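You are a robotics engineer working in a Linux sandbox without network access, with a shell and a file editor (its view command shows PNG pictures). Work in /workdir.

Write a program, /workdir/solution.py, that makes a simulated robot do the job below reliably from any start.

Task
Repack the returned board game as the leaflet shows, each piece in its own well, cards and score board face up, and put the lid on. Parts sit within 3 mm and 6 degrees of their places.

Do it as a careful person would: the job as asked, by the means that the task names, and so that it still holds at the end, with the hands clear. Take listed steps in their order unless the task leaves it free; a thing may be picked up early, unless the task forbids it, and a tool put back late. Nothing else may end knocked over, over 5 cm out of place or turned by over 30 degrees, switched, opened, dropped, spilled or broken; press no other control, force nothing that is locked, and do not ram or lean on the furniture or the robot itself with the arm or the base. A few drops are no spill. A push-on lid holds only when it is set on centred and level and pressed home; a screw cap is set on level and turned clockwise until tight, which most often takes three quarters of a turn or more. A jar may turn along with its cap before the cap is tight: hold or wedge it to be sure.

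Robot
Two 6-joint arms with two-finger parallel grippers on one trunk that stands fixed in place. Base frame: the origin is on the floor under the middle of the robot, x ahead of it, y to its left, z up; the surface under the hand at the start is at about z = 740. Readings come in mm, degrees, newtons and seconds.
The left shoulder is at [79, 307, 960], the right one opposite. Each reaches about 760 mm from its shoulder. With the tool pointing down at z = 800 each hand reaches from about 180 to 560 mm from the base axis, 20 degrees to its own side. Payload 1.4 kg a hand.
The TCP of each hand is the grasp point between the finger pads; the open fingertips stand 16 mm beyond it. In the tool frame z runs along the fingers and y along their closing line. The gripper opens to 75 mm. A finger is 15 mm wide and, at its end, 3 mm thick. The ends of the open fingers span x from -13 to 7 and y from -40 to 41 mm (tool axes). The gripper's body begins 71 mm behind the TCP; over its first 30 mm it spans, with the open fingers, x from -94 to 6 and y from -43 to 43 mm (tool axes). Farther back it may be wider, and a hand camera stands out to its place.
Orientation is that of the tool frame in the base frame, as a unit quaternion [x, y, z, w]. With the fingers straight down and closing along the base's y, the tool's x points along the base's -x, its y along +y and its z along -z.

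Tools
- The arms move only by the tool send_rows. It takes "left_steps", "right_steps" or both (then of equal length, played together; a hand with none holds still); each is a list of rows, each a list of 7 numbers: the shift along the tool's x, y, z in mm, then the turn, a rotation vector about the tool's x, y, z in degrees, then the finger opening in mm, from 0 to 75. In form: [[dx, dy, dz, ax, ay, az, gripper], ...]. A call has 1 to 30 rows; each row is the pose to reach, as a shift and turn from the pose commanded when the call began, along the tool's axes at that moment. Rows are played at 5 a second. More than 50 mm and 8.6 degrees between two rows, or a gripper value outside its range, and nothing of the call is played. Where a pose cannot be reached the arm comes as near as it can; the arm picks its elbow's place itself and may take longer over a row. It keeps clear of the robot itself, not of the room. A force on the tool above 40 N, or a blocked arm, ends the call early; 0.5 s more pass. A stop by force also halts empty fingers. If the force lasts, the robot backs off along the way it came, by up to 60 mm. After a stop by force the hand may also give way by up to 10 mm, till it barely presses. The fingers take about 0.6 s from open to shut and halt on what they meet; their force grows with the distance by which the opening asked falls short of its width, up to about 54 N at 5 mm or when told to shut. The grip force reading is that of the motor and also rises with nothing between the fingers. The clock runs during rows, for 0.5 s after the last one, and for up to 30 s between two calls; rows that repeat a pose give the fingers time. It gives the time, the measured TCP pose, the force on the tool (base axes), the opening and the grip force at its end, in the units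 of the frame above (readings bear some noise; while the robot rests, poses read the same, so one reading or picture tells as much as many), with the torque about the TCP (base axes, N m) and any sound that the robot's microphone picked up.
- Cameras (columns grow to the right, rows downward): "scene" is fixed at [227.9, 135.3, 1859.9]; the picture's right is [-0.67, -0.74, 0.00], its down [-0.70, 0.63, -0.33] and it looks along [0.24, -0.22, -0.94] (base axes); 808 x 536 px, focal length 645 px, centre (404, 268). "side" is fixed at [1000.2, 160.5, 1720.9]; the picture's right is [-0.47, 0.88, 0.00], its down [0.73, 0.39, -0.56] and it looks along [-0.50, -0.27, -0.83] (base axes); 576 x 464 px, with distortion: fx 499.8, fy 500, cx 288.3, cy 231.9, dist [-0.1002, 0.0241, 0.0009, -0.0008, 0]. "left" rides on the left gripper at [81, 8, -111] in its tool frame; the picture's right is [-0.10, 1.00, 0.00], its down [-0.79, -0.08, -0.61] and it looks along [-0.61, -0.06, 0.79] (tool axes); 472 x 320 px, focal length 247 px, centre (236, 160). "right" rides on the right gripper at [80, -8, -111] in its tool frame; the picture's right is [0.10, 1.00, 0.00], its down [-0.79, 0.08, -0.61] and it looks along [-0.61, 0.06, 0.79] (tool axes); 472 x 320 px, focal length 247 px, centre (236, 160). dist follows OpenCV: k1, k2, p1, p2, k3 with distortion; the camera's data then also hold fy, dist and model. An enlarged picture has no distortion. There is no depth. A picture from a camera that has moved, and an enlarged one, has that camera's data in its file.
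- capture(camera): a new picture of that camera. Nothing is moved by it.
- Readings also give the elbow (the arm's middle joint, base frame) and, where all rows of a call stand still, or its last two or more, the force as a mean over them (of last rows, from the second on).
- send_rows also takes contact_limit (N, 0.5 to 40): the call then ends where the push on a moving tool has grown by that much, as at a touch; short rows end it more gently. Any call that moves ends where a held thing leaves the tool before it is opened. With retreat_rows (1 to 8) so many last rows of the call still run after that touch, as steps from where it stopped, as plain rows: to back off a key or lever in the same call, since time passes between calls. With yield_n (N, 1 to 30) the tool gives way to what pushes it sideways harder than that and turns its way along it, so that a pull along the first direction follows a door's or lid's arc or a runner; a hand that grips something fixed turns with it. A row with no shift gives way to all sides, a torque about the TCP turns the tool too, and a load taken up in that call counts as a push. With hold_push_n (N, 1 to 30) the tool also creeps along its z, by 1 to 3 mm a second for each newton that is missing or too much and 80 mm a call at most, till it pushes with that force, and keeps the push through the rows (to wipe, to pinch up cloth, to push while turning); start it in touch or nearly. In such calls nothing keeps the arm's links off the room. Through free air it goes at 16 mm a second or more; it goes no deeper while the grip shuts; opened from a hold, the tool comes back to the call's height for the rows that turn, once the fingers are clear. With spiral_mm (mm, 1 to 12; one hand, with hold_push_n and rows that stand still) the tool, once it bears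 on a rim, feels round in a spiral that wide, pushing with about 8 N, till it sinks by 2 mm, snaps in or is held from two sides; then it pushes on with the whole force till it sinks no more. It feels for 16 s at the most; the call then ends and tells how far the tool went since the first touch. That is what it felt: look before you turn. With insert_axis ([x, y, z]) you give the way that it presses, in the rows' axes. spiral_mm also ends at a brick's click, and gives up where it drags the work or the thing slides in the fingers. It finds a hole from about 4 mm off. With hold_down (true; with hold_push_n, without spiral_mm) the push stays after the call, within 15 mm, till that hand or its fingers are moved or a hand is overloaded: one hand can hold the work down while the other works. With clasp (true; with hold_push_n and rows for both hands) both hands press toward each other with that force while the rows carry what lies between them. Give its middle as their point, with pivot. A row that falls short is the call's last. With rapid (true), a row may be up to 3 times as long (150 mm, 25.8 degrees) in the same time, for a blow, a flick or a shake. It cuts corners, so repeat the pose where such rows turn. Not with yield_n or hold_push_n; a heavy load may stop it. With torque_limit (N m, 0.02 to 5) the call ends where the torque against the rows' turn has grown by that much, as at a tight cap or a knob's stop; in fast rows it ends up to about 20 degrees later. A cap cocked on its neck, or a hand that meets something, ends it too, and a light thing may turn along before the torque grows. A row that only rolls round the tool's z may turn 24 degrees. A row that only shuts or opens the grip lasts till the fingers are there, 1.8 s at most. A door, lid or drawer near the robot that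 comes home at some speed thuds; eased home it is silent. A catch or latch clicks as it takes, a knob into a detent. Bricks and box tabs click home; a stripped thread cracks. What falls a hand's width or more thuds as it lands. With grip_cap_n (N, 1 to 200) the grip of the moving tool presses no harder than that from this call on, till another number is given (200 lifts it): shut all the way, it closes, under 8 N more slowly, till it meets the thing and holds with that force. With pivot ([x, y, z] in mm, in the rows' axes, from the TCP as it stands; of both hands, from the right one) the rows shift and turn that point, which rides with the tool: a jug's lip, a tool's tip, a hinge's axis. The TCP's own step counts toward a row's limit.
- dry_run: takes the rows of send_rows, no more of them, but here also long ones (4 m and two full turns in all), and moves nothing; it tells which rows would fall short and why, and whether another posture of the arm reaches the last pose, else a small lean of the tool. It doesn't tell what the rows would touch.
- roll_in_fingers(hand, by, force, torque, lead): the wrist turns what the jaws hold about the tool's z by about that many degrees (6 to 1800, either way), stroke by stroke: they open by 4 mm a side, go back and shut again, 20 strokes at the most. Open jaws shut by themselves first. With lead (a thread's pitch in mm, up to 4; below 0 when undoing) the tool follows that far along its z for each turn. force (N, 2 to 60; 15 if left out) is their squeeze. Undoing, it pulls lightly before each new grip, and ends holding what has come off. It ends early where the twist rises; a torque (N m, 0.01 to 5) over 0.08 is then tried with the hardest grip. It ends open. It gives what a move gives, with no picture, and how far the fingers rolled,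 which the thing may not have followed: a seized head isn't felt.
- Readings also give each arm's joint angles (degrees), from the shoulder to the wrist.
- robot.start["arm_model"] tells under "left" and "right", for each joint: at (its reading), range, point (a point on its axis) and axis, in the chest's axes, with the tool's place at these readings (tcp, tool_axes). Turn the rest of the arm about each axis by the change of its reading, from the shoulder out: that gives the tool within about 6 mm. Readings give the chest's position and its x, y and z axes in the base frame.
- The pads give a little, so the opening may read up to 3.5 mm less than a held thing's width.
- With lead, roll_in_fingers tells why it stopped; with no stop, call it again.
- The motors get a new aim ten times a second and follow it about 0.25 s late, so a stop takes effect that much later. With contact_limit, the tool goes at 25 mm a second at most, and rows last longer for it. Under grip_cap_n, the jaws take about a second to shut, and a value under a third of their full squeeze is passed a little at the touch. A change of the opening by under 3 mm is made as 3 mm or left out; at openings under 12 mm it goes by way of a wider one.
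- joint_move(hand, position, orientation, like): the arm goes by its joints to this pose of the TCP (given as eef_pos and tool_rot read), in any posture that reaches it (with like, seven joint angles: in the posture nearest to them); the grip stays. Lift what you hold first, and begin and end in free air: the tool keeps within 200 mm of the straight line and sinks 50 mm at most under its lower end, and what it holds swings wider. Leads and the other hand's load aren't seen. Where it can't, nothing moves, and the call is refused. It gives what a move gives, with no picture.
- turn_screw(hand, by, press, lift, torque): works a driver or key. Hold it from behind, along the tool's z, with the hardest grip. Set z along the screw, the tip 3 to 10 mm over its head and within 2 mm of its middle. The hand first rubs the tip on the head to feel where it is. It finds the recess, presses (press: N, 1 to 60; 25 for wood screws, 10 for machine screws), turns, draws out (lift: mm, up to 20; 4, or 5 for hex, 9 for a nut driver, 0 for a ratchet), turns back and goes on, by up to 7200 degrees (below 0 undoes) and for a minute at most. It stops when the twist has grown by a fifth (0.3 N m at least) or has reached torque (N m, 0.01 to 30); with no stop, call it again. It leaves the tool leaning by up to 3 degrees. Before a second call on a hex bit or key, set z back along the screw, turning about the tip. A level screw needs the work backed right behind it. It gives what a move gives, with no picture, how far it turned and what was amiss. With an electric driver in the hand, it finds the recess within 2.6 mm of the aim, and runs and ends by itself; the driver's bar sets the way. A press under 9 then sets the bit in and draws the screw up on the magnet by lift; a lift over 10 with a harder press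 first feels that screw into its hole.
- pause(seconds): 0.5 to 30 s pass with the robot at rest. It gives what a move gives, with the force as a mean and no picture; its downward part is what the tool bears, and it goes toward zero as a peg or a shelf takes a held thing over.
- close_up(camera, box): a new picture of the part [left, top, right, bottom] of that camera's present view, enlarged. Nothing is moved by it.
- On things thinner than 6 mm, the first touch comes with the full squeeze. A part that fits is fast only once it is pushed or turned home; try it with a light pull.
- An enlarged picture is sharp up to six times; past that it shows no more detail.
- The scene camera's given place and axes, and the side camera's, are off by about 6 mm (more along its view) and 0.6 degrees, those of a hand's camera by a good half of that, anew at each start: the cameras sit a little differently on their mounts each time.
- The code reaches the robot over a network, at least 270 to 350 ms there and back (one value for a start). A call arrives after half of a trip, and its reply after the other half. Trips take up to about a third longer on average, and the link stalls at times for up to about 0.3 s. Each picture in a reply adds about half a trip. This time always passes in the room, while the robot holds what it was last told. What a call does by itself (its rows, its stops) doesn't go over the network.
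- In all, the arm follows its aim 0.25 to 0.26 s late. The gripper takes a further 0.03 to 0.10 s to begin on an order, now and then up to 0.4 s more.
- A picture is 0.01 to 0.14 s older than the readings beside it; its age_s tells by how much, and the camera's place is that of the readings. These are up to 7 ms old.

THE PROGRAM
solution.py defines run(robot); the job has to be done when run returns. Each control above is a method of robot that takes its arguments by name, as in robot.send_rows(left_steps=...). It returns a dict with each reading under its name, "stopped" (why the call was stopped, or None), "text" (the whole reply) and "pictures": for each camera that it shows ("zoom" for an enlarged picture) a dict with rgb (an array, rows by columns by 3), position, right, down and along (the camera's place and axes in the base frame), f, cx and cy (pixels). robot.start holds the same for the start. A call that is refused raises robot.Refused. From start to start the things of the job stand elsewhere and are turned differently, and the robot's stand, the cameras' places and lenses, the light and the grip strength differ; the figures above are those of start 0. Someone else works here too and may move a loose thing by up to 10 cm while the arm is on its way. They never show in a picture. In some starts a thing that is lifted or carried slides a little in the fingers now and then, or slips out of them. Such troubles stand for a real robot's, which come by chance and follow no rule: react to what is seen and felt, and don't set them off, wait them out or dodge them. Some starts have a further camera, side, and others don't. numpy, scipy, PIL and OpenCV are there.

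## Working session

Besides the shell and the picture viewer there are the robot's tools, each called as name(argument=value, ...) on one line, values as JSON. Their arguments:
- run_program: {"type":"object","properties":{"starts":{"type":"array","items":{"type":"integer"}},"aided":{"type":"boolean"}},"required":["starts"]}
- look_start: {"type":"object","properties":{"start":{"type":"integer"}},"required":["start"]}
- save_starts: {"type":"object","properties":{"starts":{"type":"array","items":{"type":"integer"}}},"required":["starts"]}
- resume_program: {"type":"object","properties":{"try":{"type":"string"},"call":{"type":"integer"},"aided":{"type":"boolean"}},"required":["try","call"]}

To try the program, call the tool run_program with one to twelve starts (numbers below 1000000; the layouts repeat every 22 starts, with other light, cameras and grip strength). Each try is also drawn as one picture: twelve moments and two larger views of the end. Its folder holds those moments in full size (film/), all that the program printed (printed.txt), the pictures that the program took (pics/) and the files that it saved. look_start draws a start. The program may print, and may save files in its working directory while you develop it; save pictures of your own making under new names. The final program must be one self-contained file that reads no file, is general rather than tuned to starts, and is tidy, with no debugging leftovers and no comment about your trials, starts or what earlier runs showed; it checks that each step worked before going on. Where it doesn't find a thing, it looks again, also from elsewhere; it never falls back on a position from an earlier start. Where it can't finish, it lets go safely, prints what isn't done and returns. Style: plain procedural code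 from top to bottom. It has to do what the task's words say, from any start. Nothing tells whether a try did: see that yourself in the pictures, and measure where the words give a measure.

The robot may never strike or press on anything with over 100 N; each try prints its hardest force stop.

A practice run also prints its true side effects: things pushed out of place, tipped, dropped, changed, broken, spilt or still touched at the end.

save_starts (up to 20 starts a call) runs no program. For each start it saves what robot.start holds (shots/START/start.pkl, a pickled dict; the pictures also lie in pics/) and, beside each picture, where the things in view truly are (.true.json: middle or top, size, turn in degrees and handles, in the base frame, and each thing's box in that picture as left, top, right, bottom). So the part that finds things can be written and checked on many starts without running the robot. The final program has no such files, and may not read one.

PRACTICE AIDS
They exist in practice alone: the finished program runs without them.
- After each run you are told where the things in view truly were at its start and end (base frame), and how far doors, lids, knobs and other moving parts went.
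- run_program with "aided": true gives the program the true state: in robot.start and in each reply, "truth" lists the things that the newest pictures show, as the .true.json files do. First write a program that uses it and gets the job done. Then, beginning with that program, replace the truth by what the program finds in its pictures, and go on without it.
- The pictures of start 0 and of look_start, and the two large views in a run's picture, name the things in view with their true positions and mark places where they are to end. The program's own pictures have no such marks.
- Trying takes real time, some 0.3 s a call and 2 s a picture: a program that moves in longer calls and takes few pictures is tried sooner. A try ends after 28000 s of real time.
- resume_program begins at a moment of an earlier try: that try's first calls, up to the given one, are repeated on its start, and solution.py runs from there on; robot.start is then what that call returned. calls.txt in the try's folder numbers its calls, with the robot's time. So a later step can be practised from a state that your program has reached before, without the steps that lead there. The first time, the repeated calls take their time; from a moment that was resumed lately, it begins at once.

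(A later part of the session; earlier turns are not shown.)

```bash
cd /workdir; cat src/p8_pieces.py
```

```text
# ---------------------------------------------------------------- keeping things in sight

def share_needed(thing):
    """How much of a thing's outline has to fit.

    One that rests on the rim of its well lies partly in the dark, and in the shade the timer is as green as the mat.
    """
    return 0.4 if thing.perched or (thing.name == "timer" and thing.failures) else 0.55


def find_again(w, view, thing, reach):
    """Matches and fits a thing that lies within reach of where it was; tells whether it is there."""
    pose, cov = pose_of(w, thing), w.cov.copy()
    on_mat = is_on_mat(thing, pose)
    matches = match(w, view, thing, [pose], reach, facing=True, ground="any")[:1]
    if on_mat:
        matches.append(best_match(w, view, thing, rest_of(thing, pose), pose, reach))

    def fit_from(start, need=np.inf):
        moved = as_step(inv(pose) @ start)
        w.cov = cov.copy()
        mm, degrees = max(2, norm(moved[:3]) - 8), max(3, norm(moved[3:]) / DEG - 8)
        loosen(w, thing, flat_spread(mm, degrees) if on_mat else spread(mm, degrees))
        return fit(w, view, thing, start, 6 if thing.size.max() > 100 else 3.5, need)

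    starts = [nearest_turn(thing, start, pose) for score, start in matches if score > 0.2] + [pose]
    dbg("  again", thing.name, [round(m[0], 2) for m in matches], [round(float(fit_from(s)), 2) for s in starts])  #DBG
    return fit_from(max(starts, key=fit_from), share_needed(thing)) >= share_needed(thing)


def follow(w, view, thing):
    """Fits a thing that should lie where it was, but may have been pushed."""
    need = share_needed(thing)
    if fit(w, view, thing, need=need, surprise=3.5 if thing is w.box else 5) >= need:
        return True
    loosen(w, thing, flat_spread(4, 2) if is_on_mat(thing, pose_of(w, thing)) else spread(3, 4))
    return fit(w, view, thing, reach=5, need=need) >= need or find_again(w, view, thing, 30)


def views_of(w, camera, thing, margin):
    """A camera's view of a thing; for the lid, which shows little but a dark side to a low hand, then the scene's."""
    yield view_of(w, camera, thing, margin)
    if thing is w.lid and camera in HANDS:
        yield view_of(w, "scene", thing, 24)


def see(w, camera, thing, margin=8.0):
    if not any(follow(w, view, thing) for view in views_of(w, camera, thing, margin)):
        thing.found, thing.doubted = False, thing in w.pieces and thing.failures > 0
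        raise Trouble("the %s is not where it was" % thing.name)
    if thing is w.box:
        follow_box(w)


def follow_held(w, view, piece, need, looseness=1):
    """Fits a piece that should sit in the fingers as it did, and gives the share that fits."""
    if w.arms[piece.holder].width < piece.width / 2:
        raise Trouble("the %s has slipped out of the fingers" % piece.name)
    loosen(w, piece, spread((0.2, 0.1, 0.4), (max(0.2, piece.swivel / 12), 0.8, 0.2)) * looseness)
    return fit(w, view, piece, need=need, surprise=4)


def see_held(w, piece):
    """Looks, well above all else, how a piece sits in the fingers, and raises Slid if that has changed much."""
    hand, held, at = piece.holder, w.value[piece.name], w.index[piece.name]
    view = view_of(w, hand, piece, 14)
    share, support = follow_held(w, view, piece, np.inf), piece.support
    cov, values, pads = w.cov.copy(), dict(w.value), tool_pose(w, hand) @ shift(*PAD)
    slides = [pads @ shift(0, 0, mm) @ turn(Y, degrees * DEG) @ turn(X, aside * DEG) @ shift(*-PAD) @ held
              for aside in (0, -12, 12) if abs(aside) < 2 * piece.swivel
              for degrees in (0, -12, 12, -26, 26) for mm in (0, 4, -4, 8, 12)]
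    near = share >= (0.6 if piece.die else 0.72)
    best_start(w, view, piece, slides[:1 if near else None], spread((3, 0.3, 3), (piece.swivel, 10, 0.7)), 2.5)
    better = fit(w, view, piece)
    moved = as_step(inv(held) @ w.value[piece.name])
    beyond_doubt = moved @ inv(cov[at, at] + w.cov[at, at]) @ moved > 3.5 ** 2
    slid = as_step(shift(*-PAD) @ w.value[piece.name] @ inv(held) @ shift(*PAD))
    dbg("  slide?", round(share, 2), round(better, 2), support, piece.support, slid / spread(1, 1), np.sqrt(moved @ inv(cov[at, at] + w.cov[at, at]) @ moved).round(1))  #DBG
    # The wider the swing, the better it has to fit, since an edge behind the piece may pass for one of its own.
    need = 0.55 + 0.35 * ramp(norm(slid[3:]) / DEG, 15, 30)
    if better < need or piece.support < support * (0.97 if beyond_doubt and near else 1.18):
        w.cov, w.value = cov, values
        if fit(w, view, piece, need=0.35, surprise=4) < 0.35:
            raise Trouble("the %s is not seen in the fingers" % piece.name)
    elif np.abs(slid / spread(2, 4)).max() > 1:
        dbg("SLID", slid / spread(1, 1))  #DBG
        raise Slid("the %s has slid in the fingers" % piece.name)


def fit_lengthwise(w, view, board):
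    """Fits the score board, which may have slid along its length, and tells whether it was seen."""
    lengthwise = w.index[board.name].start
    w.cov[lengthwise, lengthwise] += 4 ** 2
    start = max((pose_of(w, board) @ shift(mm) for mm in (0, -4, 4, -8, 8, -12, 12)),
                key=lambda start: fit(w, view, board, start, need=np.inf, surprise=5))
    return fit(w, view, board, start, surprise=5) >= 0.45


def read_pips(w, view, die):
    """Notes which face a die shows and tells whether that was plain; the pips tell well how the die lies."""
    pose = inv(camera_belief(w, view.camera)[0]) @ pose_of(w, die)
    rgb = sample(view, project(view, carry(pose, np.vstack([PIP_SPOTS, BETWEEN_PIPS])))[None])[0] + 1
    paleness = rgb.min(1) / rgb.max(1)
    paleness = paleness[:9] - np.median(paleness[9:])
    shown = paleness > 0.55 * paleness.max()
    plain = shows_top(view, pose) and paleness.max() > 0.2 and shown.sum() <= 6 and (shown == shown[::-1]).all()
    if plain:
        die.lines = pips(PIP_SPOTS[shown])
    return plain


def locate(w, hand, thing):
    """Makes sure that nothing has been moved, and finds a thing exactly from the hand above it."""
    w.overview = take_view(w, "scene")
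    gone = [other for other in w.things if other.found and not other.packed and not still_there(w, other)]
    if thing.die:
        thing.lines = []
    view = not gone and next((view for view in views_of(w, hand, thing, 24) if find_again(w, view, thing, 22)), None)
    if not view:
        for other in gone or [thing]:
            other.found = False
        thing.doubted = not gone and thing in w.pieces
        raise Trouble("the %s is not where it was" % (gone or [thing])[0].name)
    if thing.die:
        read_pips(w, view, thing)


# ---------------------------------------------------------------- dragging things over the mat

# In which parts of its way a thing is shifted along x, shifted along y, and turned.
TIMINGS = [((0, 1), (0, 1), (0, 1)), ((0, 0.6), (0.4, 1), (0, 1)), ((0, 0.5), (0, 0.5), (0.5, 1)),
           ((0.5, 1), (0.5, 1), (0, 0.5)), ((0, 0.7), (0, 0.7), (0.3, 1)), ((0, 1), (0, 1), (0.5, 0.95)),
           ((0, 0.35), (0.3, 1), (0.3, 0.7))]
# How far below a thing's top the fingertips aim, to hold it by friction.
PUSH = 14.0


def ground_way(start, place, spin, timing):
    shares = ramp(np.linspace(0, 1, 50)[:, None], *np.transpose(timing))
    way = turn(Z, spin * shares[:, 2]) @ shift(*-start[:3, 3]) @ start
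    way[:, :3, 3] = start[:3, 3] + np.r_[place - start[:2, 3], 0] * shares
    return way


def is_hit(thing, way, solids, margin):
    """Whether a thing that is dragged along a way comes nearer to a solid than the margin, and than it is."""
    balls = footprint(thing)
    return any(gap.min() < min(margin, gap[0] - 1) for gap in (clearance(way, balls, [solid]) for solid in solids))


def dragging_plan(w, thing, way, hold, slack):
    """The hand and the grip that take a thing farthest along a way, and how many of its poses they reach."""
    grips, opening, push = hold
    grips, move = np.array(grips), (inv(way[0]) @ way[-1])[:3, 3]
    heading = move @ grips[:, :3, :3] / (norm(move) + 1)
    # A fingertip that bears down while it runs ahead of the wrist digs in.
    ahead = heading @ (50, 0, 182) + np.abs(heading[:, 1]) * opening / 2
    awkward = 2 * (1 + grips[:, 2, 2]) + 3 * ramp(ahead, 10, 50) * bool(push)
    awkward += np.random.default_rng(thing.failures).uniform(0, min(thing.failures, 4), len(grips))
    options, least = [], len(way) / (8 if thing is w.box else 1.5)
    for hand in HANDS:
        for grip, extra, cost in zip(grips, awkward, strain(w, hand, way @ grips[:, None], slack)):
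            reached = int(np.argmin(np.r_[np.isfinite(cost), False]))
            options += [(cost[:end].max() + extra + 8 * (1 - end / len(way)), hand, grip, end)
                        for end in {reached, reached * 4 // 5, reached // 2} if end > least]
    held = [thing] + [piece for piece in w.pieces if piece.packed and thing is w.box]
    others, balls = obstacles(w, held), hand_points(opening)
    for _, hand, grip, end in possible(options)[:150]:
        tools = way[:end] @ grip
        ways = approach(tools[[0, -1]], REACH_IN)
        if (np.isfinite(strain(w, hand, ways, slack)).all()
                and clearance(ways[0], balls, solids_of(w, held)).min() > -0.5
                and clearance(np.concatenate([tools, *ways]), balls, others).min() > 6 - 1.5 * slack):
            return hand, grip, end
    return None


def fingertips_on(point, yaw, tilt, roll=0):
    """The tool's pose with the lowest edge of its fingertips on a point."""
    axes = turn(Z, yaw) @ turn(Y, -tilt * DEG) @ DOWN @ turn(Z, roll * DEG)
    return shift(*point) @ axes @ shift(-FINGER_FRONT, FINGER[0, 2] * np.sign(roll), -FINGER[0, 0])


def top_grips(thing, inset=None):
    """Tool poses in a thing's frame with the fingertips on its top: at its middle, or inset from its near edges."""
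    poses = []
    for yaw in around(24):
        place = np.sign(np.round([np.cos(yaw), np.sin(yaw)], 3)) * (inset - thing.size[:2] / 2) if inset else (0, 0)
        poses += [fingertips_on((*place, thing.size[2] / 2), yaw, tilt) for tilt in (10, 22, 34)]
    return poses


def drag(w, thing, ways, *holds):
    """Slides a thing along the first of some ways that a hand can follow, and tells whether there was one.

    Each hold gives grips, an opening and a push in mm. With a push the fingers bear on the thing, else they pinch it.
    """
    for slack, hold, way in product((0, SLACK), holds, ways):
        plan = dragging_plan(w, thing, way, hold, slack)
        if plan:
            break
    else:
        return False
    (hand, grip, end), (_, opening, push) = plan, hold
    dbg("DRAG", thing.name, hand, end, way[0][:2, 3], way[end - 1][:2, 3], round(yaw_of(way[end - 1]) / DEG), grip[:3, 3], round(yaw_of(grip) / DEG), np.degrees(np.arccos(-grip[2, 2])).round())  #DBG
    take_over(w, hand)
    w.arms[hand].opening = opening
    travel(w, hand, approach(way[0] @ grip, REACH_IN)[-1])
    locate(w, hand, thing)
    for distance in (22, 3 * bool(push)):
        start = nearest_turn(thing, pose_of(w, thing), way[0])
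        close_in(w, hand, shift(*PAD), approach(start @ grip, [distance])[0] @ shift(*PAD), 1.8, 2, pace=8)
        if distance > 3:
            see(w, hand, thing)
    thing.found = False
    tools = [tool_pose(w, hand)]
    if push:
        tools += between(tools[-1], raised(start @ grip, -push), 4, 3)
    else:
        set_fingers(w, hand, 0, 3, grip_cap_n=45 if thing is w.box else GRIP_FORCE)
    for pose in way[end - 1:2:-4][::-1]:
        tools += between(tools[-1], raised(pose @ grip, -push), 9, 4)
    lead(w, {hand: tools[1:]}, 3)
    if not push:
        close_in(w, hand, inv(grip), way[end - 1], (5, 5, 50), (90, 90, 2), 2)
        set_fingers(w, hand, opening, 2)
    slide(w, hand, approach(tool_pose(w, hand), REACH_IN)[-1], 10)
    park(w, hand)
    suppose(w, thing, way[end - 1], flat_spread(15, 8))
    thing.found = find_again(w, view_of(w, "scene", thing, 50), thing, 45)
    dbg("DRAGGED", thing.found, pose_of(w, thing)[:2, 3], round(yaw_of(pose_of(w, thing)) / DEG))  #DBG
    if not thing.found:
        survey(w)
    follow_box(w)
    return True


def drag_nearer(w, thing):
    """Slides a thing that lies far out towards the robot, held anyhow, and tells whether it could."""
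    start = pose_of(w, thing)
    away = min((start[:2, 3] - shoulder(hand)[:2] for hand in HANDS), key=norm)
    if norm(away) < 540 or not is_on_mat(thing, start):
        return False
    ways = [ground_way(start, start[:2, 3] - turn(Z, aside * DEG)[:2, :2] @ away * length / norm(away), 0, TIMINGS[0])
            for length in (90, 50) for aside in (0, -25, 25, -50, 50)]
    ways = [way for way in ways if not is_hit(thing, way, obstacles(w, [thing])[1:], 20)]
    level, yaws = inv(start) @ shift(*start[:3, 3]), range(-90, 91, 10)
    pinches = [level @ pose @ shift(z=-back) for back in (0, 4)
               for pose, _ in grips(5, [(yaw, 0) for yaw in yaws], (32, 42, 49, 54.5, 58.5))]
    holds = [(pinches, min(norm(thing.size[:2]) + OPEN_TO_GRIP, 75), 0)]
    if thing.size.max() > 100:
        holds.append((top_grips(thing, 20), 14, PUSH))
    # Rolled so that its camera is out of the way, the hand lies flatter and reaches farther than it can grip.
    top = 0, 0, extent(thing, start)[1][2] - start[2, 3]
    holds.append(([level @ fingertips_on(top, yaw * DEG, tilt, roll)
                   for yaw, tilt, roll in product(yaws, (50, 56, 62), (-60, 60))], 0, 9))
    return drag(w, thing, ways, *holds)


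# ---------------------------------------------------------------- handling the pieces

GRIP_FORCE = 25
CARRY_HEIGHT = BOX_TOP + 14


def pick_up(w, hand, piece, grip):
    take_over(w, hand)
    w.arms[hand].opening = opening_for(w, pose_of(w, piece), grip)
    tool = way_to_thing(w, hand, piece, pose_of(w, piece), grip)[1] @ grip[0]
    travel(w, hand, approach(tool, REACH_IN)[-1])
    locate(w, hand, piece)
    cost, pose = way_to_thing(w, hand, piece, pose_of(w, piece), grip, true_joints(w, hand, tool), SLACK)
    if not np.isfinite(cost):
        raise Trouble("the %s cannot be gripped as planned" % piece.name)
    seize = inv(pose_of(w, piece)) @ pose @ grip[0]
    above = extent(piece, pose)[1][2] + 4 - carry(pose @ grip[0], [(0, 0, 16)])[0, 2]
    for distance, mm in ((min(above / 0.88, 40), 2.0), (0, 1.5), (0, 1.2)):
        goal = approach(pose_of(w, piece) @ seize, [distance])[0]
        close_in(w, hand, shift(*PAD), goal @ shift(*PAD), mm, 1.5, pace=8 if distance else 4)
        if mm > 1.2:
            see(w, hand, piece)
    # The shutting fingers push the piece to their middle and turn it square with their pads.
    off = as_step(shift(*-PAD) @ inv(tool_pose(w, hand)) @ pose_of(w, piece) @ seize @ shift(*PAD))
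    dbg("  grip error", off / spread(1, 1))  #DBG
    held = shift(*PAD) @ as_pose(off * (1, 0, 1, 0, 1, 0)) @ shift(*-PAD) @ inv(seize)
    piece.perched, piece.alarms = False, 0
    set_fingers(w, hand, 0, 3, grip_cap_n=GRIP_FORCE)
    dbg("  width", w.arms[hand].width, grip[1])  #DBG
    if abs(w.arms[hand].width - grip[1] + 1) > 4.5:
        piece.found = False
        raise Trouble("the fingers missed the %s" % piece.name)
    suppose(w, piece, tool_pose(w, hand) @ held, spread((1, 0.35, 1), (1, 2, 0.7)), hand)
    piece.taken, piece.width = inv(seize), grip[1]
    slide(w, hand, approach(tool_pose(w, hand), [22], is_in_box(w, pose))[0], 6, 0)
    rise(w, hand, CARRY_HEIGHT)


def grip_on(w, piece):
    return inv(w.value[piece.name]), piece.width


def despite_slides(w, step, piece, *details):
    """Does a step with a piece that is held, and begins it anew when the piece slides in the fingers."""
    for _ in range(5):
        try:
            see_held(w, piece)
            return step(w, piece, *details)
        except Slid:
            rise(w, piece.holder, CARRY_HEIGHT)
            if piece.name == "tub" and is_in_box(w, raised(pose_of(w, piece), -CARRY_HEIGHT)):
                # Its pale body, which tells how it leans, stands out only against the mat.
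                swing(w, piece.holder, WAITING)
                loosen(w, piece, spread((2, 0, 2), (0, 8, 0)))
    raise Trouble("the %s keeps sliding in the fingers" % piece.name)


def release(w, piece, rest, doubt):
    """Opens the fingers a little, and draws the hand back from a piece that should come to rest at a pose."""
    hand = piece.holder
    suppose(w, piece, rest, doubt)
    set_fingers(w, hand, piece.width + OPEN_TO_RELEASE, 2)
    tool = tool_pose(w, hand)
    lead(w, {hand: between(tool, approach(tool, [38])[0], 6, 2)})


def put_down(w, piece, place, watch=True):
    """Sets a piece that is held down on the mat."""
    hand = piece.holder
    cost, place, tool = way_to_rest(w, hand, piece, place, grip_on(w, piece), LEANS_AT_NEED, SLACK)
    if not np.isfinite(cost):
        raise Trouble("the %s cannot be put down as planned" % piece.name)
    travel(w, hand, approach(tool, [CARRY_HEIGHT])[0])
    if watch:
        see_held(w, piece)
    close_in(w, hand, shift(*PAD), approach(tool, [8])[0] @ shift(*PAD), 1.5, 1.5, pace=8)
    drop = extent(piece, pose_of(w, piece))[0][2] - TABLE + 2.5
    for _ in range(3):
        start = tool_pose(w, hand)
        lead(w, {hand: between(start, raised(start, -drop), 2, 2)})
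        dbg("  touch", drop, (start - tool_pose(w, hand))[2, 3], w.arms[hand].force)  #DBG
        if (start - tool_pose(w, hand))[2, 3] < drop - 1.5:
            break
        drop = 3.5
    # A hand that still pushes would spring onto the mat as it opens.
    lead(w, {hand: [tool_pose(w, hand)]})
    release(w, piece, shift(*(pose_of(w, piece) - place)[:2, 3]) @ place, flat_spread(2, 3))
    see(w, hand, piece, 24)


def lay_down(w, piece):
    """Puts a piece that is held back on the mat as it seems to sit in the fingers, or else as it was taken."""
    hand = piece.holder
    for held in (w.value[piece.name], piece.taken):
        w.value[piece.name] = held
        plans = possible(plan for rest in piece.rests
                         for plan in resting_plans(w, piece, hand, grip_on(w, piece), rest, hand, (), LEANS_AT_NEED))
        if plans:
            return put_down(w, piece, plans[0][1], False)
    raise Trouble("there is no place to put the %s down" % piece.name)


def insert(w, piece):
    """Lowers a piece that is held into its well, watching both, and lets it go there."""
    hand = piece.holder
    cost, free = way_to_seat(w, hand, piece, grip_on(w, piece), pose_of(w, w.box), SLACK)
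    if not np.isfinite(cost):
        raise Trouble("the %s is not held so that it can go into its well" % piece.name)
    low, high = extent(piece, free)
    depth = piece.rim - low[2]
    turns = np.array([2, 2, np.degrees(1 / (high - low)[:2].max())]).clip(0.4, 2)

    def steer(height, aside=(0, 0), mm=0.0, tries=1, pace=1.5):
        goal = pose_of(w, w.box) @ shift(*aside, depth + height) @ free
        close_in(w, hand, w.value[piece.name], goal, mm, turns, tries, pace)

    def look(touched=False):
        """Where the piece is against the mouth of its well; it counts as higher if one end of it is."""
        view = view_of(w, hand, piece, 22)
        if follow_held(w, view, piece, 0.35) < 0.35 and not (touched and follow_held(w, view, piece, 0.5, 4) >= 0.5):
            dbg("SLID? lost")  #DBG
            # A dark piece is hard to tell from the mouth of its well; in the end the look from higher up has to do.
            piece.alarms += 1
            if piece.alarms <= 2:
                raise Slid("the %s has slid in the fingers" % piece.name)
        if touched:
            loosen(w, w.box, flat_spread(0.7, 0.25))
        if fit(w, view, w.box, need=0.6, surprise=3.5) < 0.6:
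            see(w, hand, w.box)
        if piece.size.max() > 100:
            # The ends of a long piece lie out of the hand camera's view.
            view = view_of(w, "scene", w.box, 15)
            fit(w, view, w.box, need=0.5, surprise=5)
            fit_lengthwise(w, view, piece)
        dbg("  look", as_step(inv(free) @ inv(pose_of(w, w.box)) @ pose_of(w, piece))[3:] / DEG, (inv(pose_of(w, w.box)) @ pose_of(w, piece) - free)[:3, 3] - (0, 0, depth), w.arms[hand].force)  #DBG
        off = inv(pose_of(w, w.box)) @ pose_of(w, piece) - free
        return off[:3, 3] + (0, 0, max(0, (block(*piece.size) @ off[2, :3]).max() - 1.3) - depth)

    travel(w, hand, raised(pose_of(w, w.box) @ free, CARRY_HEIGHT - low[2]) @ inv(w.value[piece.name]))
    see_held(w, piece)
    see(w, hand, w.box)
    steer(9, mm=2.0, tries=2, pace=8)
    see(w, hand, w.box)
    toward = (inv(pose_of(w, w.box)) @ tool_pose(w, hand))[:2, 0]
    for aside in np.array([0, 0, 1.0, -1.0, 0, 2.0, -2.0])[:, None] * toward:
        for _ in range(3):
            steer(2.5, aside, (0.7, 0.7, 1.2), 3, 3)
            if np.abs(look()[:2] - aside).max() < 0.9:
                break
        for height in (-1, -5):
            steer(max(height, -depth - 1), aside)
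        if look(True)[2] < max(-2.8, 0.6 - depth):
            break
    else:
        raise Trouble("the %s does not go into its well" % piece.name)
    for _ in range(2):
        steer(-depth - 1, aside, (3, 3, 1.7), 1, 2)
    release(w, piece, pose_of(w, piece), spread(2, 4))
    see(w, hand, w.box)
    if not is_seated(w, hand, piece):
        raise Trouble("the %s has not settled in its well" % piece.name)


def set_aside(w, piece, entries, keep_clear=(), limit=np.inf):
    """Moves a piece to a better place on the mat, if one is found at a cost under the limit."""
    cost, hand, grip, place = staging_plan(w, piece, entries, keep_clear)
    dbg("STAGE", piece.name, round(cost, 1), hand, None if place is None else place[:3, 3])  #DBG
    if cost < limit:
        pick_up(w, hand, piece, grip)
        despite_slides(w, put_down, piece, place)
    return cost < limit


def make_room(w, piece, keep_clear=()):
    """Moves the nearest neighbour away from a piece that cannot be gripped."""
    place = pose_of(w, piece)[:3, 3]
    others = possible((gaps(place, solids_of(w, [other])[0]), other) for other in w.pieces
                      if other is not piece and not other.packed)
    for distance, other in others:
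        if distance < 190 and set_aside(w, other, [], list(keep_clear) + [(shift(*place), np.full(3, 190.0))]):
            return
    piece.found, piece.doubted = False, piece in w.pieces
    raise Trouble("no hand can grip the %s" % piece.name)


def pack(w, piece):
    """Takes a piece one step towards its well."""
    entries = ways_in(w, piece, pose_of(w, w.box))
    cost, hand, grip = direct_plan(w, piece, pose_of(w, piece), entries)
    dbg("PACK", piece.name, round(cost, 1), hand, grip and np.degrees(np.arccos(-(piece.seat @ grip[0])[2, 2])).round())  #DBG
    if cost > 3 and set_aside(w, piece, entries, limit=cost - 1):
        return
    if not np.isfinite(cost):
        return drag_nearer(w, piece) or make_room(w, piece)
    pick_up(w, hand, piece, grip)
    despite_slides(w, insert, piece)


def inspect(w, pieces):
    """Looks once more whether pieces lie in their wells, before they are covered."""
    sides = []
    for _ in range(3):
        hand = look_from_new_side(w, np.mean([pose_of(w, piece)[:3, 3] for piece in pieces], 0) + (0, 0, 18), sides)
        see(w, hand or "scene", w.box)
        pieces = [piece for piece in pieces if not is_seated(w, hand or "scene", piece)]
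        if not pieces:
            return
        if any(piece.found for piece in pieces):
            break
    raise Trouble("the %s is no longer in its well" % pieces[0].name)
```

```bash
cd /workdir; cat src/p2_things.py src/pz_run.py; cat dev/o10.py dev/st.py dev/stop.py dev/x.py dev/rep.py
```

```text
# ---------------------------------------------------------------- the game

BOX_X, BOX_Y, BOX_TOP, WALL = 110.0, 75.0, 48.0, 2.0
INSERT_TOP, FENCE_TOP, WELL_GAP = 22.0, 45.0, 1.2
LID_SIZE = np.array([226.0, 156, 32])
EVERY_WAY, LYING, UPSIDE_DOWN = turn(Z, around(24)), turn(Y, 90 * DEG), turn(Y, 180 * DEG)
PIP_SPOTS = np.array([(4.14 * i, 4.14 * j, 9) for i in (-1, 0, 1) for j in (-1, 0, 1)])
BETWEEN_PIPS = PIP_SPOTS[[0, 2, 6, 8]] * (0.5, 0.5, 1)


def block(x, y, z, rounding=0.0):
    """The corner points of a block about the origin."""
    corners = np.array([(i, j, k) for i in (-1, 1) for j in (-1, 1) for k in (-1, 1)])
    if not rounding:
        return corners * (x / 2, y / 2, z / 2)
    ways = np.array([(i, j, k) for i in range(3) for j in range(3) for k in range(3)][1:], float)
    ways = np.unique(np.round(ways / norm(ways, axis=1)[:, None], 3), axis=0)
    return (corners[:, None] * (np.array([x, y, z]) / 2 - rounding + rounding * ways)).reshape(-1, 3)


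def lathe(profile):
    """The points of a round body, from pairs of radius and height."""
    angles = around(40)
    return np.vstack([np.c_[r * np.cos(angles), r * np.sin(angles), np.full(40, z)] for r, z in profile])


def new_thing(name, size, parts, **more):
    """Parts are convex and make the outline; marks are flat colours, and lines printed frames, on top of them.

    Rests are the ways in which the thing lies on a table, turns the ways in which it looks the same.
    A grip is the tool's pose in the thing's frame with the width between the pads. The swivel tells by how many
    degrees the thing may tip sideways between the pads.
    """
    size = np.array(size, float)
    thing = Record(name=name, size=size, parts=parts, marks=[], lines=[], solids=[(np.zeros(3), size / 2)],
                   rests=[shift(z=size[2] / 2)], turns=np.eye(4)[None], grips=[], seat=None, rim=INSERT_TOP,
                   die=False, swivel=0.7, found=False, holder=None, packed=False, perched=False, doubted=False,
                   taken=None, width=0, tries=0, failures=0, alarms=0, support=0)
    thing.__dict__.update(more)
    thing.round = len(thing.turns) >= len(EVERY_WAY)
    return thing


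def grips(height, widths, tilts=(-20, -10, 0, 10, 20, 32, 42, 49, 54.5, 58.5)):
    """Grips with the pads at a height, for each pair of yaw and width and each tilt."""
    return [(shift(z=height) @ turn(Z, yaw * DEG) @ turn(Y, -tilt * DEG) @ DOWN @ shift(*-PAD), width)
            for yaw, width in widths for tilt in tilts]


def lying_grips(height, width, tilts):
    """Grips on a round thing that lies on its side, with the pads just above its axis."""
    return [(shift(-2.7) @ pose, width) for pose, width in grips(height, [(0, width)], tilts)]


def new_cards(colour, x):
    return new_thing(colour + " card pack", (66, 45, 18), [(block(66, 45, 18, 0.8), colour)], seat=shift(x, 32, 23),
                     lines=[(block(60.2, 39.2, 3.6, 1.8) * (1, 1, 0) + (0, 0, 9), "white")],
                     turns=turn(Z, around(2)), grips=grips(5, [(0, 45), (90, 66)]))


def new_tub():
    parts = [(lathe([(18, 5.6), (18, 11.8), (16.8, 13)]), "yellow"),
             (lathe([(17, -13), (17.8, -12), (17.8, 5.6)]), "grey")]
    from_below = [(UPSIDE_DOWN @ pose, width) for pose, width in grips(7, [(0, 36)], (0, 30, 55))]
    return new_thing("tub", (36, 36, 26), parts, seat=shift(78, 32, 19), turns=EVERY_WAY,
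                     rests=[shift(z=13), raised(LYING, 18), raised(UPSIDE_DOWN, 13)],
                     grips=grips(9.5, [(0, 36)]) + lying_grips(2, 36, (66, 90, 114, 135)) + from_below)


def new_timer():
    caps = [(lathe([(11, 28 * s), (11, 34.3 * s), (10.3, 35 * s)]), "mint") for s in (1, -1)]
    sideways = lying_grips(0, 21, (70, 80, 90, 100, 110, 122, 134, 144))
    return new_thing("timer", (22, 22, 70), caps + [(lathe([(10, -28), (10, 28)]), None)],
                     rests=[shift(z=35), raised(LYING, 11)], seat=shift(62, -17, 20.3) @ LYING,
                     turns=np.concatenate([EVERY_WAY, EVERY_WAY @ UPSIDE_DOWN]),
                     grips=grips(0, [(0, 21)], (54, 58)) + grips(20, [(0, 21)]) + sideways)


def pips(spots):
    return [(lathe([(1.62, 0)]) + spot, "white") for spot in spots]


def new_die(name, x):
    return new_thing(name, (18, 18, 18), [(block(18, 18, 18, 1.7), "red")], seat=shift(x, -50, 22),
                     turns=turn(Z, around(4)), grips=grips(6, [(0, 18)]),
                     marks=pips(PIP_SPOTS[::2]), die=True)


def new_pawn(colour, x):
    head = [(7 * np.sin(a), 8.6 - 7.4 * np.cos(a)) for a in np.linspace(0.3, np.pi, 12)]
    profiles = [[(8.8, -16), (9, -12), (8.4, -10.5), (6.4, -7)], [(6.4, -7), (5.1, -3)], [(5.1, -3), (4.4, 4)], head]
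    from_below = [(UPSIDE_DOWN @ pose, width) for pose, width in grips(13, [(0, 18)], (-15, 0, 20, 42, 55))]
    return new_thing(colour + " pawn", (18, 18, 32), [(lathe(p), colour) for p in profiles], seat=shift(x, -43, 21),
                     rests=[shift(z=16), raised(turn(Y, 96 * DEG), 7.6)], turns=EVERY_WAY, swivel=9,
                     grips=grips(9, [(0, 14)]) + lying_grips(8.6, 14, (67, 80, 96, 112, 128, 144)) + from_below)


def new_board():
    stripes = [(block(184, 7, 0) + (0, y, 6), colour)
               for y, colour in ((15, "red"), (5, "yellow"), (-5, "green"), (-15, "blue"))]
    return new_thing("score board", (200, 50, 12), [(block(200, 50, 12, 1.4), "tan")], marks=stripes,
                     lines=[stripes[0], stripes[3]], seat=shift(0, 32, 38), rim=FENCE_TOP,
                     grips=grips(3.5, [(0, 50), (180, 50)]))


def new_lid():
    marks = [(block(226, 84, 0) + (0, 36, 16), "tan"), (block(226, 72, 0) + (0, -42, 16), "teal")]
    return new_thing("lid", LID_SIZE, [(block(*LID_SIZE), "teal"), (block(226, 156, 0) + (0, 0, 16), "tan")],
                     marks=marks, seat=shift(z=BOX_TOP + WALL - LID_SIZE[2] / 2), rim=BOX_TOP)


def box_walls(thickness):
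    """The blocks that stand above the insert: the walls, made thick outwards, and the fence of the score board."""
    half, walls = thickness / 2, []
    for s in (1, -1):
        walls += [((s * (BOX_X - WALL + half), 0, BOX_TOP / 2), (half, BOX_Y, BOX_TOP / 2)),
                  ((0, s * (BOX_Y - WALL + half), BOX_TOP / 2), (BOX_X, half, BOX_TOP / 2)),
                  ((s * 104, 32, 34), (3, 31, 12)),
                  ((s * 98, 3.8, 34), (8, 2.6, 12)), ((s * 98, 60.2, 34), (8, 2.6, 12))]
    return np.array(walls, float)


def new_box():
    """The box's frame lies in the middle of its floor, y towards the wells of the cards."""
    insert = np.array([(0, 0, INSERT_TOP / 2), (BOX_X - WALL, BOX_Y - WALL, INSERT_TOP / 2)])
    shell = block(2 * BOX_X, 2 * BOX_Y, BOX_TOP) + (0, 0, BOX_TOP / 2)
    walls = [(x, s * (BOX_Y - 1), 0) for s in (1, -1) for x in (-60, 0, 60)]
    walls += [(s * (BOX_X - 1), -35, 90) for s in (1, -1)]
    pinches = [(shift(x, y) @ pose, width) for x, y, yaw in walls
               for pose, width in grips(38, [(yaw, WALL), (yaw + 180, WALL)], (-15, 0, 15, 30, 45))]
    return new_thing("box", (2 * BOX_X, 2 * BOX_Y, BOX_TOP), [(shell, "teal")], rests=[np.eye(4)], grips=pinches,
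                     solids=[insert, *box_walls(WALL)])


def new_pieces():
    """What goes into the box, in the leaflet's order."""
    pawns = [new_pawn(colour, x) for colour, x in (("green", -85), ("red", -54), ("blue", -23), ("yellow", 8))]
    return [new_cards("orange", -64), new_cards("purple", 14), new_tub(), new_timer(),
            new_die("first die", 46), new_die("second die", 82), *pawns, new_board()]


def nearest_turn(thing, pose, like):
    """Of the poses in which a thing looks just as it does at one, that which is turned most like another."""
    poses = pose @ thing.turns
    return poses[np.argmax((poses[:, :3, :3] * like[:3, :3]).sum((1, 2)))]


def extent(thing, pose):
    """The least and the greatest coordinates of a thing at a pose."""
    points = carry(pose, np.vstack([points for points, _ in thing.parts]))
    return points.min(0), points.max(0)


def rectangle_edge(x, y, z, half_x, half_y):
    """Points round a level rectangle, each with its outward direction."""
    rows = []
    for out, along, depth, length in (((1, 0), (0, 1), half_x, half_y), ((0, 1), (1, 0), half_y, half_x)):
        places = np.linspace(3 - length, length - 3, int(length / 2) + 1)
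        rows += [(x + s * depth * out[0] + t * along[0], y + s * depth * out[1] + t * along[1], z,
                  s * out[0], s * out[1], 0) for s in (1, -1) for t in places]
    return np.array(rows)


def box_edges(pieces):
    """Edge points of the box, and their kinds: 0 a well's rim, 1 the wall's foot inside,
    2 and 3 the wall's top inside and outside, 4 the wall's foot outside."""
    wells = []
    for piece in pieces[:-1]:
        low, high = extent(piece, piece.seat)
        (x, y, _), (half_x, half_y, _) = (low + high) / 2, (high - low) / 2 + WELL_GAP
        if piece.round and piece.seat[2, 2] > 0.5:
            angles = around(int(2 * half_x) + 4)
            out = np.c_[np.cos(angles), np.sin(angles), 0 * angles]
            wells.append(np.c_[out * half_x + (x, y, INSERT_TOP), out])
        else:
            wells.append(rectangle_edge(x, y, INSERT_TOP, half_x, half_y))
    groups = [np.vstack(wells)] + [rectangle_edge(0, 0, z, BOX_X - inset, BOX_Y - inset)
                                   for z, inset in ((INSERT_TOP, WALL), (BOX_TOP, WALL), (BOX_TOP, 0), (0, 0))]
    return np.vstack(groups), np.concatenate([np.full(len(group), k) for k, group in enumerate(groups)])




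# ---------------------------------------------------------------- the job

def free_hands(w):
    """Opens the hands, unless they still hold a piece."""
    if w.clasped:
        unclasp_lid(w)
        w.lid.found = False
    for hand, arm in w.arms.items():
        if abs(arm.width - arm.opening) > 3:
            set_fingers(w, hand, arm.opening, 2)
        piece = held_by(w, hand)
        if piece and arm.width < piece.width / 2:
            suppose(w, piece, pose_of(w, piece), spread(5, 5))
            piece.found = False
        if arm.opening == 0 and not held_by(w, hand):
            set_fingers(w, hand, arm.width + 10, 2)


def next_thing(w):
    """The thing whose turn it is."""
    if w.box.found and not box_is_placed(w):
        return w.box
    return next(thing for thing in w.pieces + [w.lid] if not thing.packed)


def next_step(w):
    """Does the first thing that is still to do."""
    for piece in w.pieces:
        if piece.holder:
            return lay_down(w, piece)
    missing = [thing.name for thing in w.things if not thing.found]
    if missing:
        raise Trouble("not found: " + ", ".join(missing))
    thing = next_thing(w)
    thing.tries += 1
    if thing is w.box:
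        return place_box(w)
    if thing is w.lid:
        return close_box(w)
    if thing is w.pieces[-1] and not is_in_box(w, pose_of(w, thing)):
        inspect(w, w.pieces[:-1])
    pack(w, thing)


def finish(w):
    """Puts down what is still held and takes the hands away."""
    for hand in HANDS:
        for _ in range(3):
            with suppress(Trouble):
                free_hands(w)
                if held_by(w, hand):
                    lay_down(w, held_by(w, hand))
                park(w, hand)
                break


def run(robot):
    robot = _Count(robot)  #DBG
    w = new_world(robot)
    look_round = True
    look_round = dbg_load(w)  #DBG
    while not w.lid.packed and all(thing.failures < 7 and thing.tries < 14 for thing in w.things):
        try:
            if look_round:
                free_hands(w)
                survey(w)
                dbg_state(w)  #DBG
            look_round = False
            dbg_save(w)  #DBG
            next_step(w)
        except Trouble as trouble:
            print("Trouble: %s." % trouble)
            dbg("TROUBLE", trouble)  #DBG
            next_thing(w).failures += 1
            next_thing(w).failures += 2 * ("not found" in str(trouble))  #DBG
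            look_round = True
    finish(w)
    left = [thing.name for thing in w.pieces + [w.lid] if not thing.packed]
    print("Not done: %s." % ", ".join(left) if left else "The game is packed and its lid is on.")
from st import *
w=state('72_168',605); p=piece(w,'red pawn')
g=[g for c,g in grips_on(w,p) if round(np.degrees(np.arccos(-g[0][2,2])))==67][0]
for t in w.things:
    if t is not p and t is not w.box: t.found=False
for x in (250,290,330,370,410,450,490,530):
    print(x,' '.join(''.join(('%d'%min(9,c) if np.isfinite(c) else '.') for pose in lying_ways(p,p.rests[1],(x,y),16,45*DEG) for c in [way_to_thing(w,'left',p,pose,g)[0]]) for y in (160,200,240,320,400)))
print([round(yaw_of(q@turn(Y,-90*DEG))/DEG) for q in lying_ways(p,p.rests[1],(x,0),16,45*DEG)])
print(JOINT_LOW/DEG,JOINT_HIGH/DEG)
pose=pose_of(w,p); tools=pose@p.turns@g[0]; k=np.argmin(tools[:,2,2]); print(true_joints(w,'left',approach(tools[k],REACH_IN))/DEG)
import sys,pickle,glob; sys.path[:0]=['/workdir','/workdir/dev']
import solution as S; from solution import *
S._D.save=False
def state(run,n):
    r,_,s=run.partition('_'); d=glob.glob('/workdir/runs/%03d_start%s'%(int(r),s or '*'))[0]
    w=new_world(Record(start=pickle.load(open(d+'/state/start.pkl','rb')))); S._D.resume=(d,n); dbg_load(w); return w
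def piece(w,name): return [t for t in w.things if t.name.startswith(name)][0]
_old_pack=pack
def pack(w,piece):
    if piece.name==_STOP: raise SystemExit
    return _old_pack(w,piece)
_STOP='blue pawn'
def close_in(w, hand, rider, goal, mm, degrees, tries=3, pace=4.0):
    for _ in range(tries):
        tool = tool_pose(w, hand)
        move = correction(tool @ rider, goal, degrees)
        if (np.abs((goal - tool @ rider)[:3, 3]) < mm).all() and np.allclose(move[:3, :3], np.eye(3)):
            return
        q0=w.arms[hand].joints; want=true_joints(w,hand,move@tool)-true_joints(w,hand,tool); p0=w.value[hand+' play'].copy()
        lead(w, {hand: between(tool, move @ tool, pace, 2)})
        dbg('   CI',(tool@rider-goal)[:3,3].round(1),'->',(tool_pose(w,hand)@rider-goal)[:3,3].round(1),'want',(want/DEG).round(2),'got',((w.arms[hand].joints-q0)/DEG).round(2),'play',(p0/DEG).round(2))
def rep(p,*pairs):
    s=open(p).read()
    for a,b in zip(pairs[::2],pairs[1::2]):
        assert a in s,(p,a); s=s.replace(a,b)
    open(p,'w').write(s)
def cut(p,a,b,new):
    s=open(p).read(); i=s.index(a); j=s.index(b,i) if b else len(s); open(p,'w').write(s[:i]+new+s[j:])
```

```bash
cd /workdir; cat src/p5_motion.py
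```

```text
# ---------------------------------------------------------------- keeping clear

TABLE_SOLID = (shift(500, 0, TABLE - 100), np.array([2000.0, 2000, 100]))


def obstacles(w, but=()):
    things = [thing for thing in w.things if not thing.holder and not any(thing is other for other in but)]
    return [TABLE_SOLID] + solids_of(w, things) + ([w.leaflet] if w.leaflet else [])


def gaps(points, solid):
    """How far points lie outside a solid; below 0 inside it."""
    pose, half = solid
    beyond = np.abs((points - pose[:3, 3]) @ pose[:3, :3]) - half
    return norm(np.maximum(beyond, 0), axis=-1) + np.minimum(beyond.max(-1), 0)


def clearance(poses, balls, solids):
    """For each pose, the least gap between the balls that ride on it and the solids."""
    points = carry(poses, balls[:, :3])
    middle = points.reshape(-1, 3).mean(0)
    size = norm(points - middle, axis=-1).max() + 100
    least = np.full(points.shape[:-2], 50.0)
    for solid in solids:
        if gaps(middle, solid) < size:
            least = np.minimum(least, (gaps(points, solid) - balls[:, 3]).min(-1))
    return least


def footprint(thing, spacing=8.0):
    """Points round the waist of a thing's bounding block, as balls of no size."""
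    half, level = thing.size / 2, 10.0 if thing.name == "box" else 0.0
    xs, ys, zs = (np.linspace(-h, h, int(2 * h / spacing) + 2) for h in half)
    if thing.size[2] > thing.size[0]:
        return np.array([(x, y, z, 0) for x in xs[[0, -1]] for y in ys[[0, -1]] for z in zs])
    return np.array([(x, y, level, 0) for x in xs for y in ys if x in xs[[0, -1]] or y in ys[[0, -1]]])


def held_by(w, hand):
    return next((piece for piece in w.pieces if piece.holder == hand), None)


def carried_balls(w, hand):
    """The hand and what it holds."""
    balls, piece = hand_points(w.arms[hand].width), held_by(w, hand)
    if piece:
        corners = np.vstack([footprint(piece, 20)[:, :3], block(*piece.size)])
        balls = np.vstack([balls, np.c_[carry(w.value[piece.name], corners), np.zeros(len(corners))]])
    return balls


# ---------------------------------------------------------------- moving

SLACK = 2.5
FRICTION = np.array([0.08, 0.36, 0.2, 0.42, 0.45, 0.45]) * DEG
DROOP = np.array([0, -0.05, -0.06, 0.03, 0, 0]) * DEG


def true_joints(w, hand, tool):
    return joints_for(hand, shift(*shoulder(hand)) @ inv(w.value[hand + " base"]) @ tool)


def strain(w, hand, tools, slack=0.0):
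    """How awkward tool poses are for the arm: 0 if easy, inf if out of its reach."""
    joints = true_joints(w, hand, tools) - w.value[hand + " offset"]
    margin = np.nan_to_num(np.minimum(joints - JOINT_LOW, JOINT_HIGH - joints), nan=-1) / DEG
    room, spare = stand_gap(hand, tools), np.nan_to_num(spare_reach(joints))
    cost = (ramp(margin, EASY_MARGIN, 4) ** 2).sum(-1) + ramp(room, 35, 15) ** 2 + 2 * ramp(spare, 40, 10) ** 2
    cost += 4 * ramp(spare, 11, 0)
    return np.where((margin.min(-1) > 4 - slack) & (room > 15 - slack) & (spare > 11 - 3.5 * slack), cost, np.inf)


def joints_to_command(w, hand, tool):
    """The joint angles to ask for, so that the tool truly comes to a pose."""
    joints = true_joints(w, hand, tool)
    if not np.isfinite(joints).all():
        raise Trouble("a pose is out of the %s hand's reach" % hand)
    return joints - joint_error(w, hand, joints)


def note_reply(w, reply):
    for hand, arm in w.arms.items():
        joints = joints_for(hand, read_pose(reply, hand))
        note_joints(w, hand, joints if np.isfinite(joints).all() else arm.joints)
        arm.width = reply[hand + "_gripper_width"]
        arm.force = np.array(reply[hand + "_wrist_force"])  #DBG


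def row_for(arm, pose):
    return (as_step(inv(arm.command) @ pose) / spread(1, 1)).tolist() + [arm.opening]


def play(w, paths, **options):
    """Leads one hand, or both together, through lists of joint angles."""
    if not all(((JOINT_LOW < path) & (path < JOINT_HIGH)).all() for path in map(np.array, paths.values())):
        raise Trouble("a way leads out of reach")
    for first in range(0, len(next(iter(paths.values()))), 30):
        ways = {hand: [tool_at(hand, joints) for joints in path[first:first + 30]] for hand, path in paths.items()}
        rows = {hand + "_steps": [row_for(w.arms[hand], pose) for pose in way] for hand, way in ways.items()}
        try:
            reply = w.robot.send_rows(**rows, **options)
        except w.robot.Refused as refusal:
            raise Trouble("a move was refused: %s" % refusal)
        note_reply(w, reply)
        reason = reply["stopped"] or next((key for key in reply if "out of reach" in key), None)
        # A call that ends early leaves both hands commanded to where they are.
        for hand in HANDS if reason else ways:
            w.arms[hand].command, w.arms[hand].parked = read_pose(reply, hand) if reason else ways[hand][-1], False
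        dbg_play(w, paths, reply)  #DBG
        if reason:
            raise Trouble("a move ended early: %s" % reason)


def commanded_joints(w, hand):
    joints = joints_for(hand, w.arms[hand].command)
    return joints if np.isfinite(joints).all() else w.arms[hand].joints


def joint_way(hand, start, end, back=0.0):
    """Joint angles from start to end that ease in and out, with the shoulder drawn back on the way."""
    bow = np.array([0, -back, 0, 0, 0, 0])
    count = 1
    while True:
        share = np.linspace(0, 1, count + 1)[:, None]
        share = 0.5 * share + 0.25 * (1 - np.cos(np.pi * share))
        way = start + (end - start) * share + bow * np.sin(np.pi * share)
        poses = np.array([tool_at(hand, joints) for joints in way])
        steps = np.array([as_step(step) for step in inv(poses[:-1]) @ poses[1:]])
        excess = max(norm(steps[:, :3], axis=1).max() / 45, norm(steps[:, 3:], axis=1).max() / (8.2 * DEG))
        if excess <= 1:
            return list(way[1:]), poses[1:]
        count = max(count + 1, int(count * excess))


def swing(w, hand, joints, hold=2):
    """Goes to joint angles through free air."""
    balls, solids = carried_balls(w, hand), obstacles(w)
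    ways = []
    for back in np.array([0, 4, 8, 14, 22, 32]) * DEG:
        way, poses = joint_way(hand, commanded_joints(w, hand), joints, back)
        poses = np.array([w.arms[hand].command] + list(poses))
        spare = min(gap.min() - min(30, gap[0] - 3, gap[-1] - 3)
                    for gap in (clearance(poses, balls, solids), stand_gap(hand, poses)))
        ways.append((spare - 20 * back, way))
        if spare >= 0:
            break
    else:
        way = max(ways, key=lambda pair: pair[0])[1]
    play(w, {hand: way + way[-1:] * hold})


def travel(w, hand, tool, hold=2):
    swing(w, hand, joints_to_command(w, hand, tool), hold)


def slide(w, hand, tool, mm=15.0, hold=1):
    """Goes in a straight line to a pose."""
    start = commanded_joints(w, hand)
    start = w.value[hand + " base"] @ shift(*-shoulder(hand)) @ tool_at(hand, start + joint_error(w, hand, start))
    way = [joints_to_command(w, hand, pose) for pose in between(start, tool, mm, 5)]
    play(w, {hand: way + way[-1:] * hold})


def lead(w, ways, hold=1, loaded=False):
    """Takes hands from where they truly are through poses, asking each joint for as much more as friction holds back.

    Loaded hands also keep the push that they have.
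    """
    paths = {}
    for hand, way in ways.items():
        arm = w.arms[hand]
        moves = true_joints(w, hand, np.array(way)) - true_joints(w, hand, tool_pose(w, hand))
        going = np.clip((moves - np.vstack([np.zeros((4, 6)), moves])[:len(way)]) / (0.06 * DEG), -1, 1)
        extra = going * FRICTION + (1 - np.abs(going)) * arm.extra * loaded
        path = list((commanded_joints(w, hand) - arm.extra if loaded else arm.joints + DROOP) + moves + extra)
        paths[hand], arm.extra = path + path[-1:] * hold, np.nan_to_num(extra[-1])
    play(w, paths)


def correction(now, goal, degrees):
    """The move that takes one pose to another, less the turns about the base axes that are too small to make."""
    spin = Rotation.from_matrix(goal[:3, :3] @ now[:3, :3].T).as_rotvec()
    spin *= np.abs(spin) > np.asarray(degrees) * DEG
    return as_pose(np.r_[goal[:3, 3], spin]) @ shift(*-now[:3, 3])


def close_in(w, hand, rider, goal, mm, degrees, tries=3, pace=4.0):
    """Steers a frame that rides on the tool to a goal, till the readings put it within mm on each axis."""
    for _ in range(tries):
        tool = tool_pose(w, hand)
        move = correction(tool @ rider, goal, degrees)
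        if (np.abs((goal - tool @ rider)[:3, 3]) < mm).all() and np.allclose(move[:3, :3], np.eye(3)):
            return
        lead(w, {hand: between(tool, move @ tool, pace, 2)})


def set_fingers(w, hand, opening, hold=1, **options):
    w.arms[hand].opening = float(np.clip(opening, 0, 75))
    play(w, {hand: [commanded_joints(w, hand)] * (1 + hold)}, **options)


def rise(w, hand, height=95.0):
    """Lifts the hand until all that it carries is that high above the table, or as far as it reaches."""
    tool, balls = tool_pose(w, hand), carried_balls(w, hand)
    lack = TABLE + height - (carry(tool, balls[:, :3])[:, 2] - balls[:, 3]).min()
    for lift in np.arange(lack, 0, -10):
        for target in (raised(tool, lift), shift(-0.3 * lift, 0, lift) @ tool):
            if np.isfinite(strain(w, hand, target, SLACK)):
                return slide(w, hand, target, 22, 0)


def park(w, hand):
    """Swings an arm out of the way and out of the scene camera's view; what it holds stays over the mat."""
    arm, pose = w.arms[hand], tool_at(hand, PARKED)
    if arm.parked:
        return
    if w.overview:
        rise(w, hand)
        if held_by(w, hand):
            return swing(w, hand, WAITING)
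        swing(w, hand, PARKED, 0)
    try:
        note_reply(w, w.robot.joint_move(hand=hand, position=pose[:3, 3].tolist(),
                                         orientation=Rotation.from_matrix(pose[:3, :3]).as_quat().tolist()))
        arm.command = pose
    except w.robot.Refused:
        swing(w, hand, PARKED)
    arm.parked = True


def take_over(w, hand):
    park(w, other_hand(hand))
    rise(w, hand)


def viewpoints(w, hand, point, distances, leans=(0,), margin=35):
    """Tool poses from which the hand's camera sees a point, with their costs."""
    mount, away = w.value[hand], point - shoulder(hand)
    bearings = np.arctan2(away[1], away[0]) + np.arange(-90, 91, 15) * DEG
    tilts = np.array([-25, -12, 0, 12, 25, 38])
    axes = (turn(Z, bearings)[:, None, None] @ turn(Y, -tilts * DEG)[:, None] @ turn(X, np.array(leans) * DEG)
            @ DOWN).reshape(-1, 4, 4)
    tools = np.concatenate([shift(*point) @ axes @ shift(*-carry(mount, [(0, -0.17 * d, d)])[0]) for d in distances])
    cost = strain(w, hand, tools) + (1 + (tools @ mount)[:, 2, 2]) * 2
    tools, cost = tools[np.isfinite(cost)], cost[np.isfinite(cost)]
    if len(tools):
        solids = obstacles(w)
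        free = clearance(tools, carried_balls(w, hand)[::3], solids) > margin
        free &= ~blocked((tools @ mount)[:, :3, 3], point, [s for s in solids if gaps(point, s) > 1])
        tools, cost = tools[free], cost[free]
    return tools, cost


def go_and_see(w, hand, point, distances, like=None):
    """Takes the hand's camera to where it sees a point, if possible in a posture like a given one."""
    tools, cost = viewpoints(w, hand, point, distances)
    if not len(tools):
        return False
    like = w.arms[hand].joints if like is None else true_joints(w, hand, like)
    rise(w, hand, 60)
    travel(w, hand, tools[np.argmin(cost + norm(true_joints(w, hand, tools) - like, axis=1))], 3)
    return True
```

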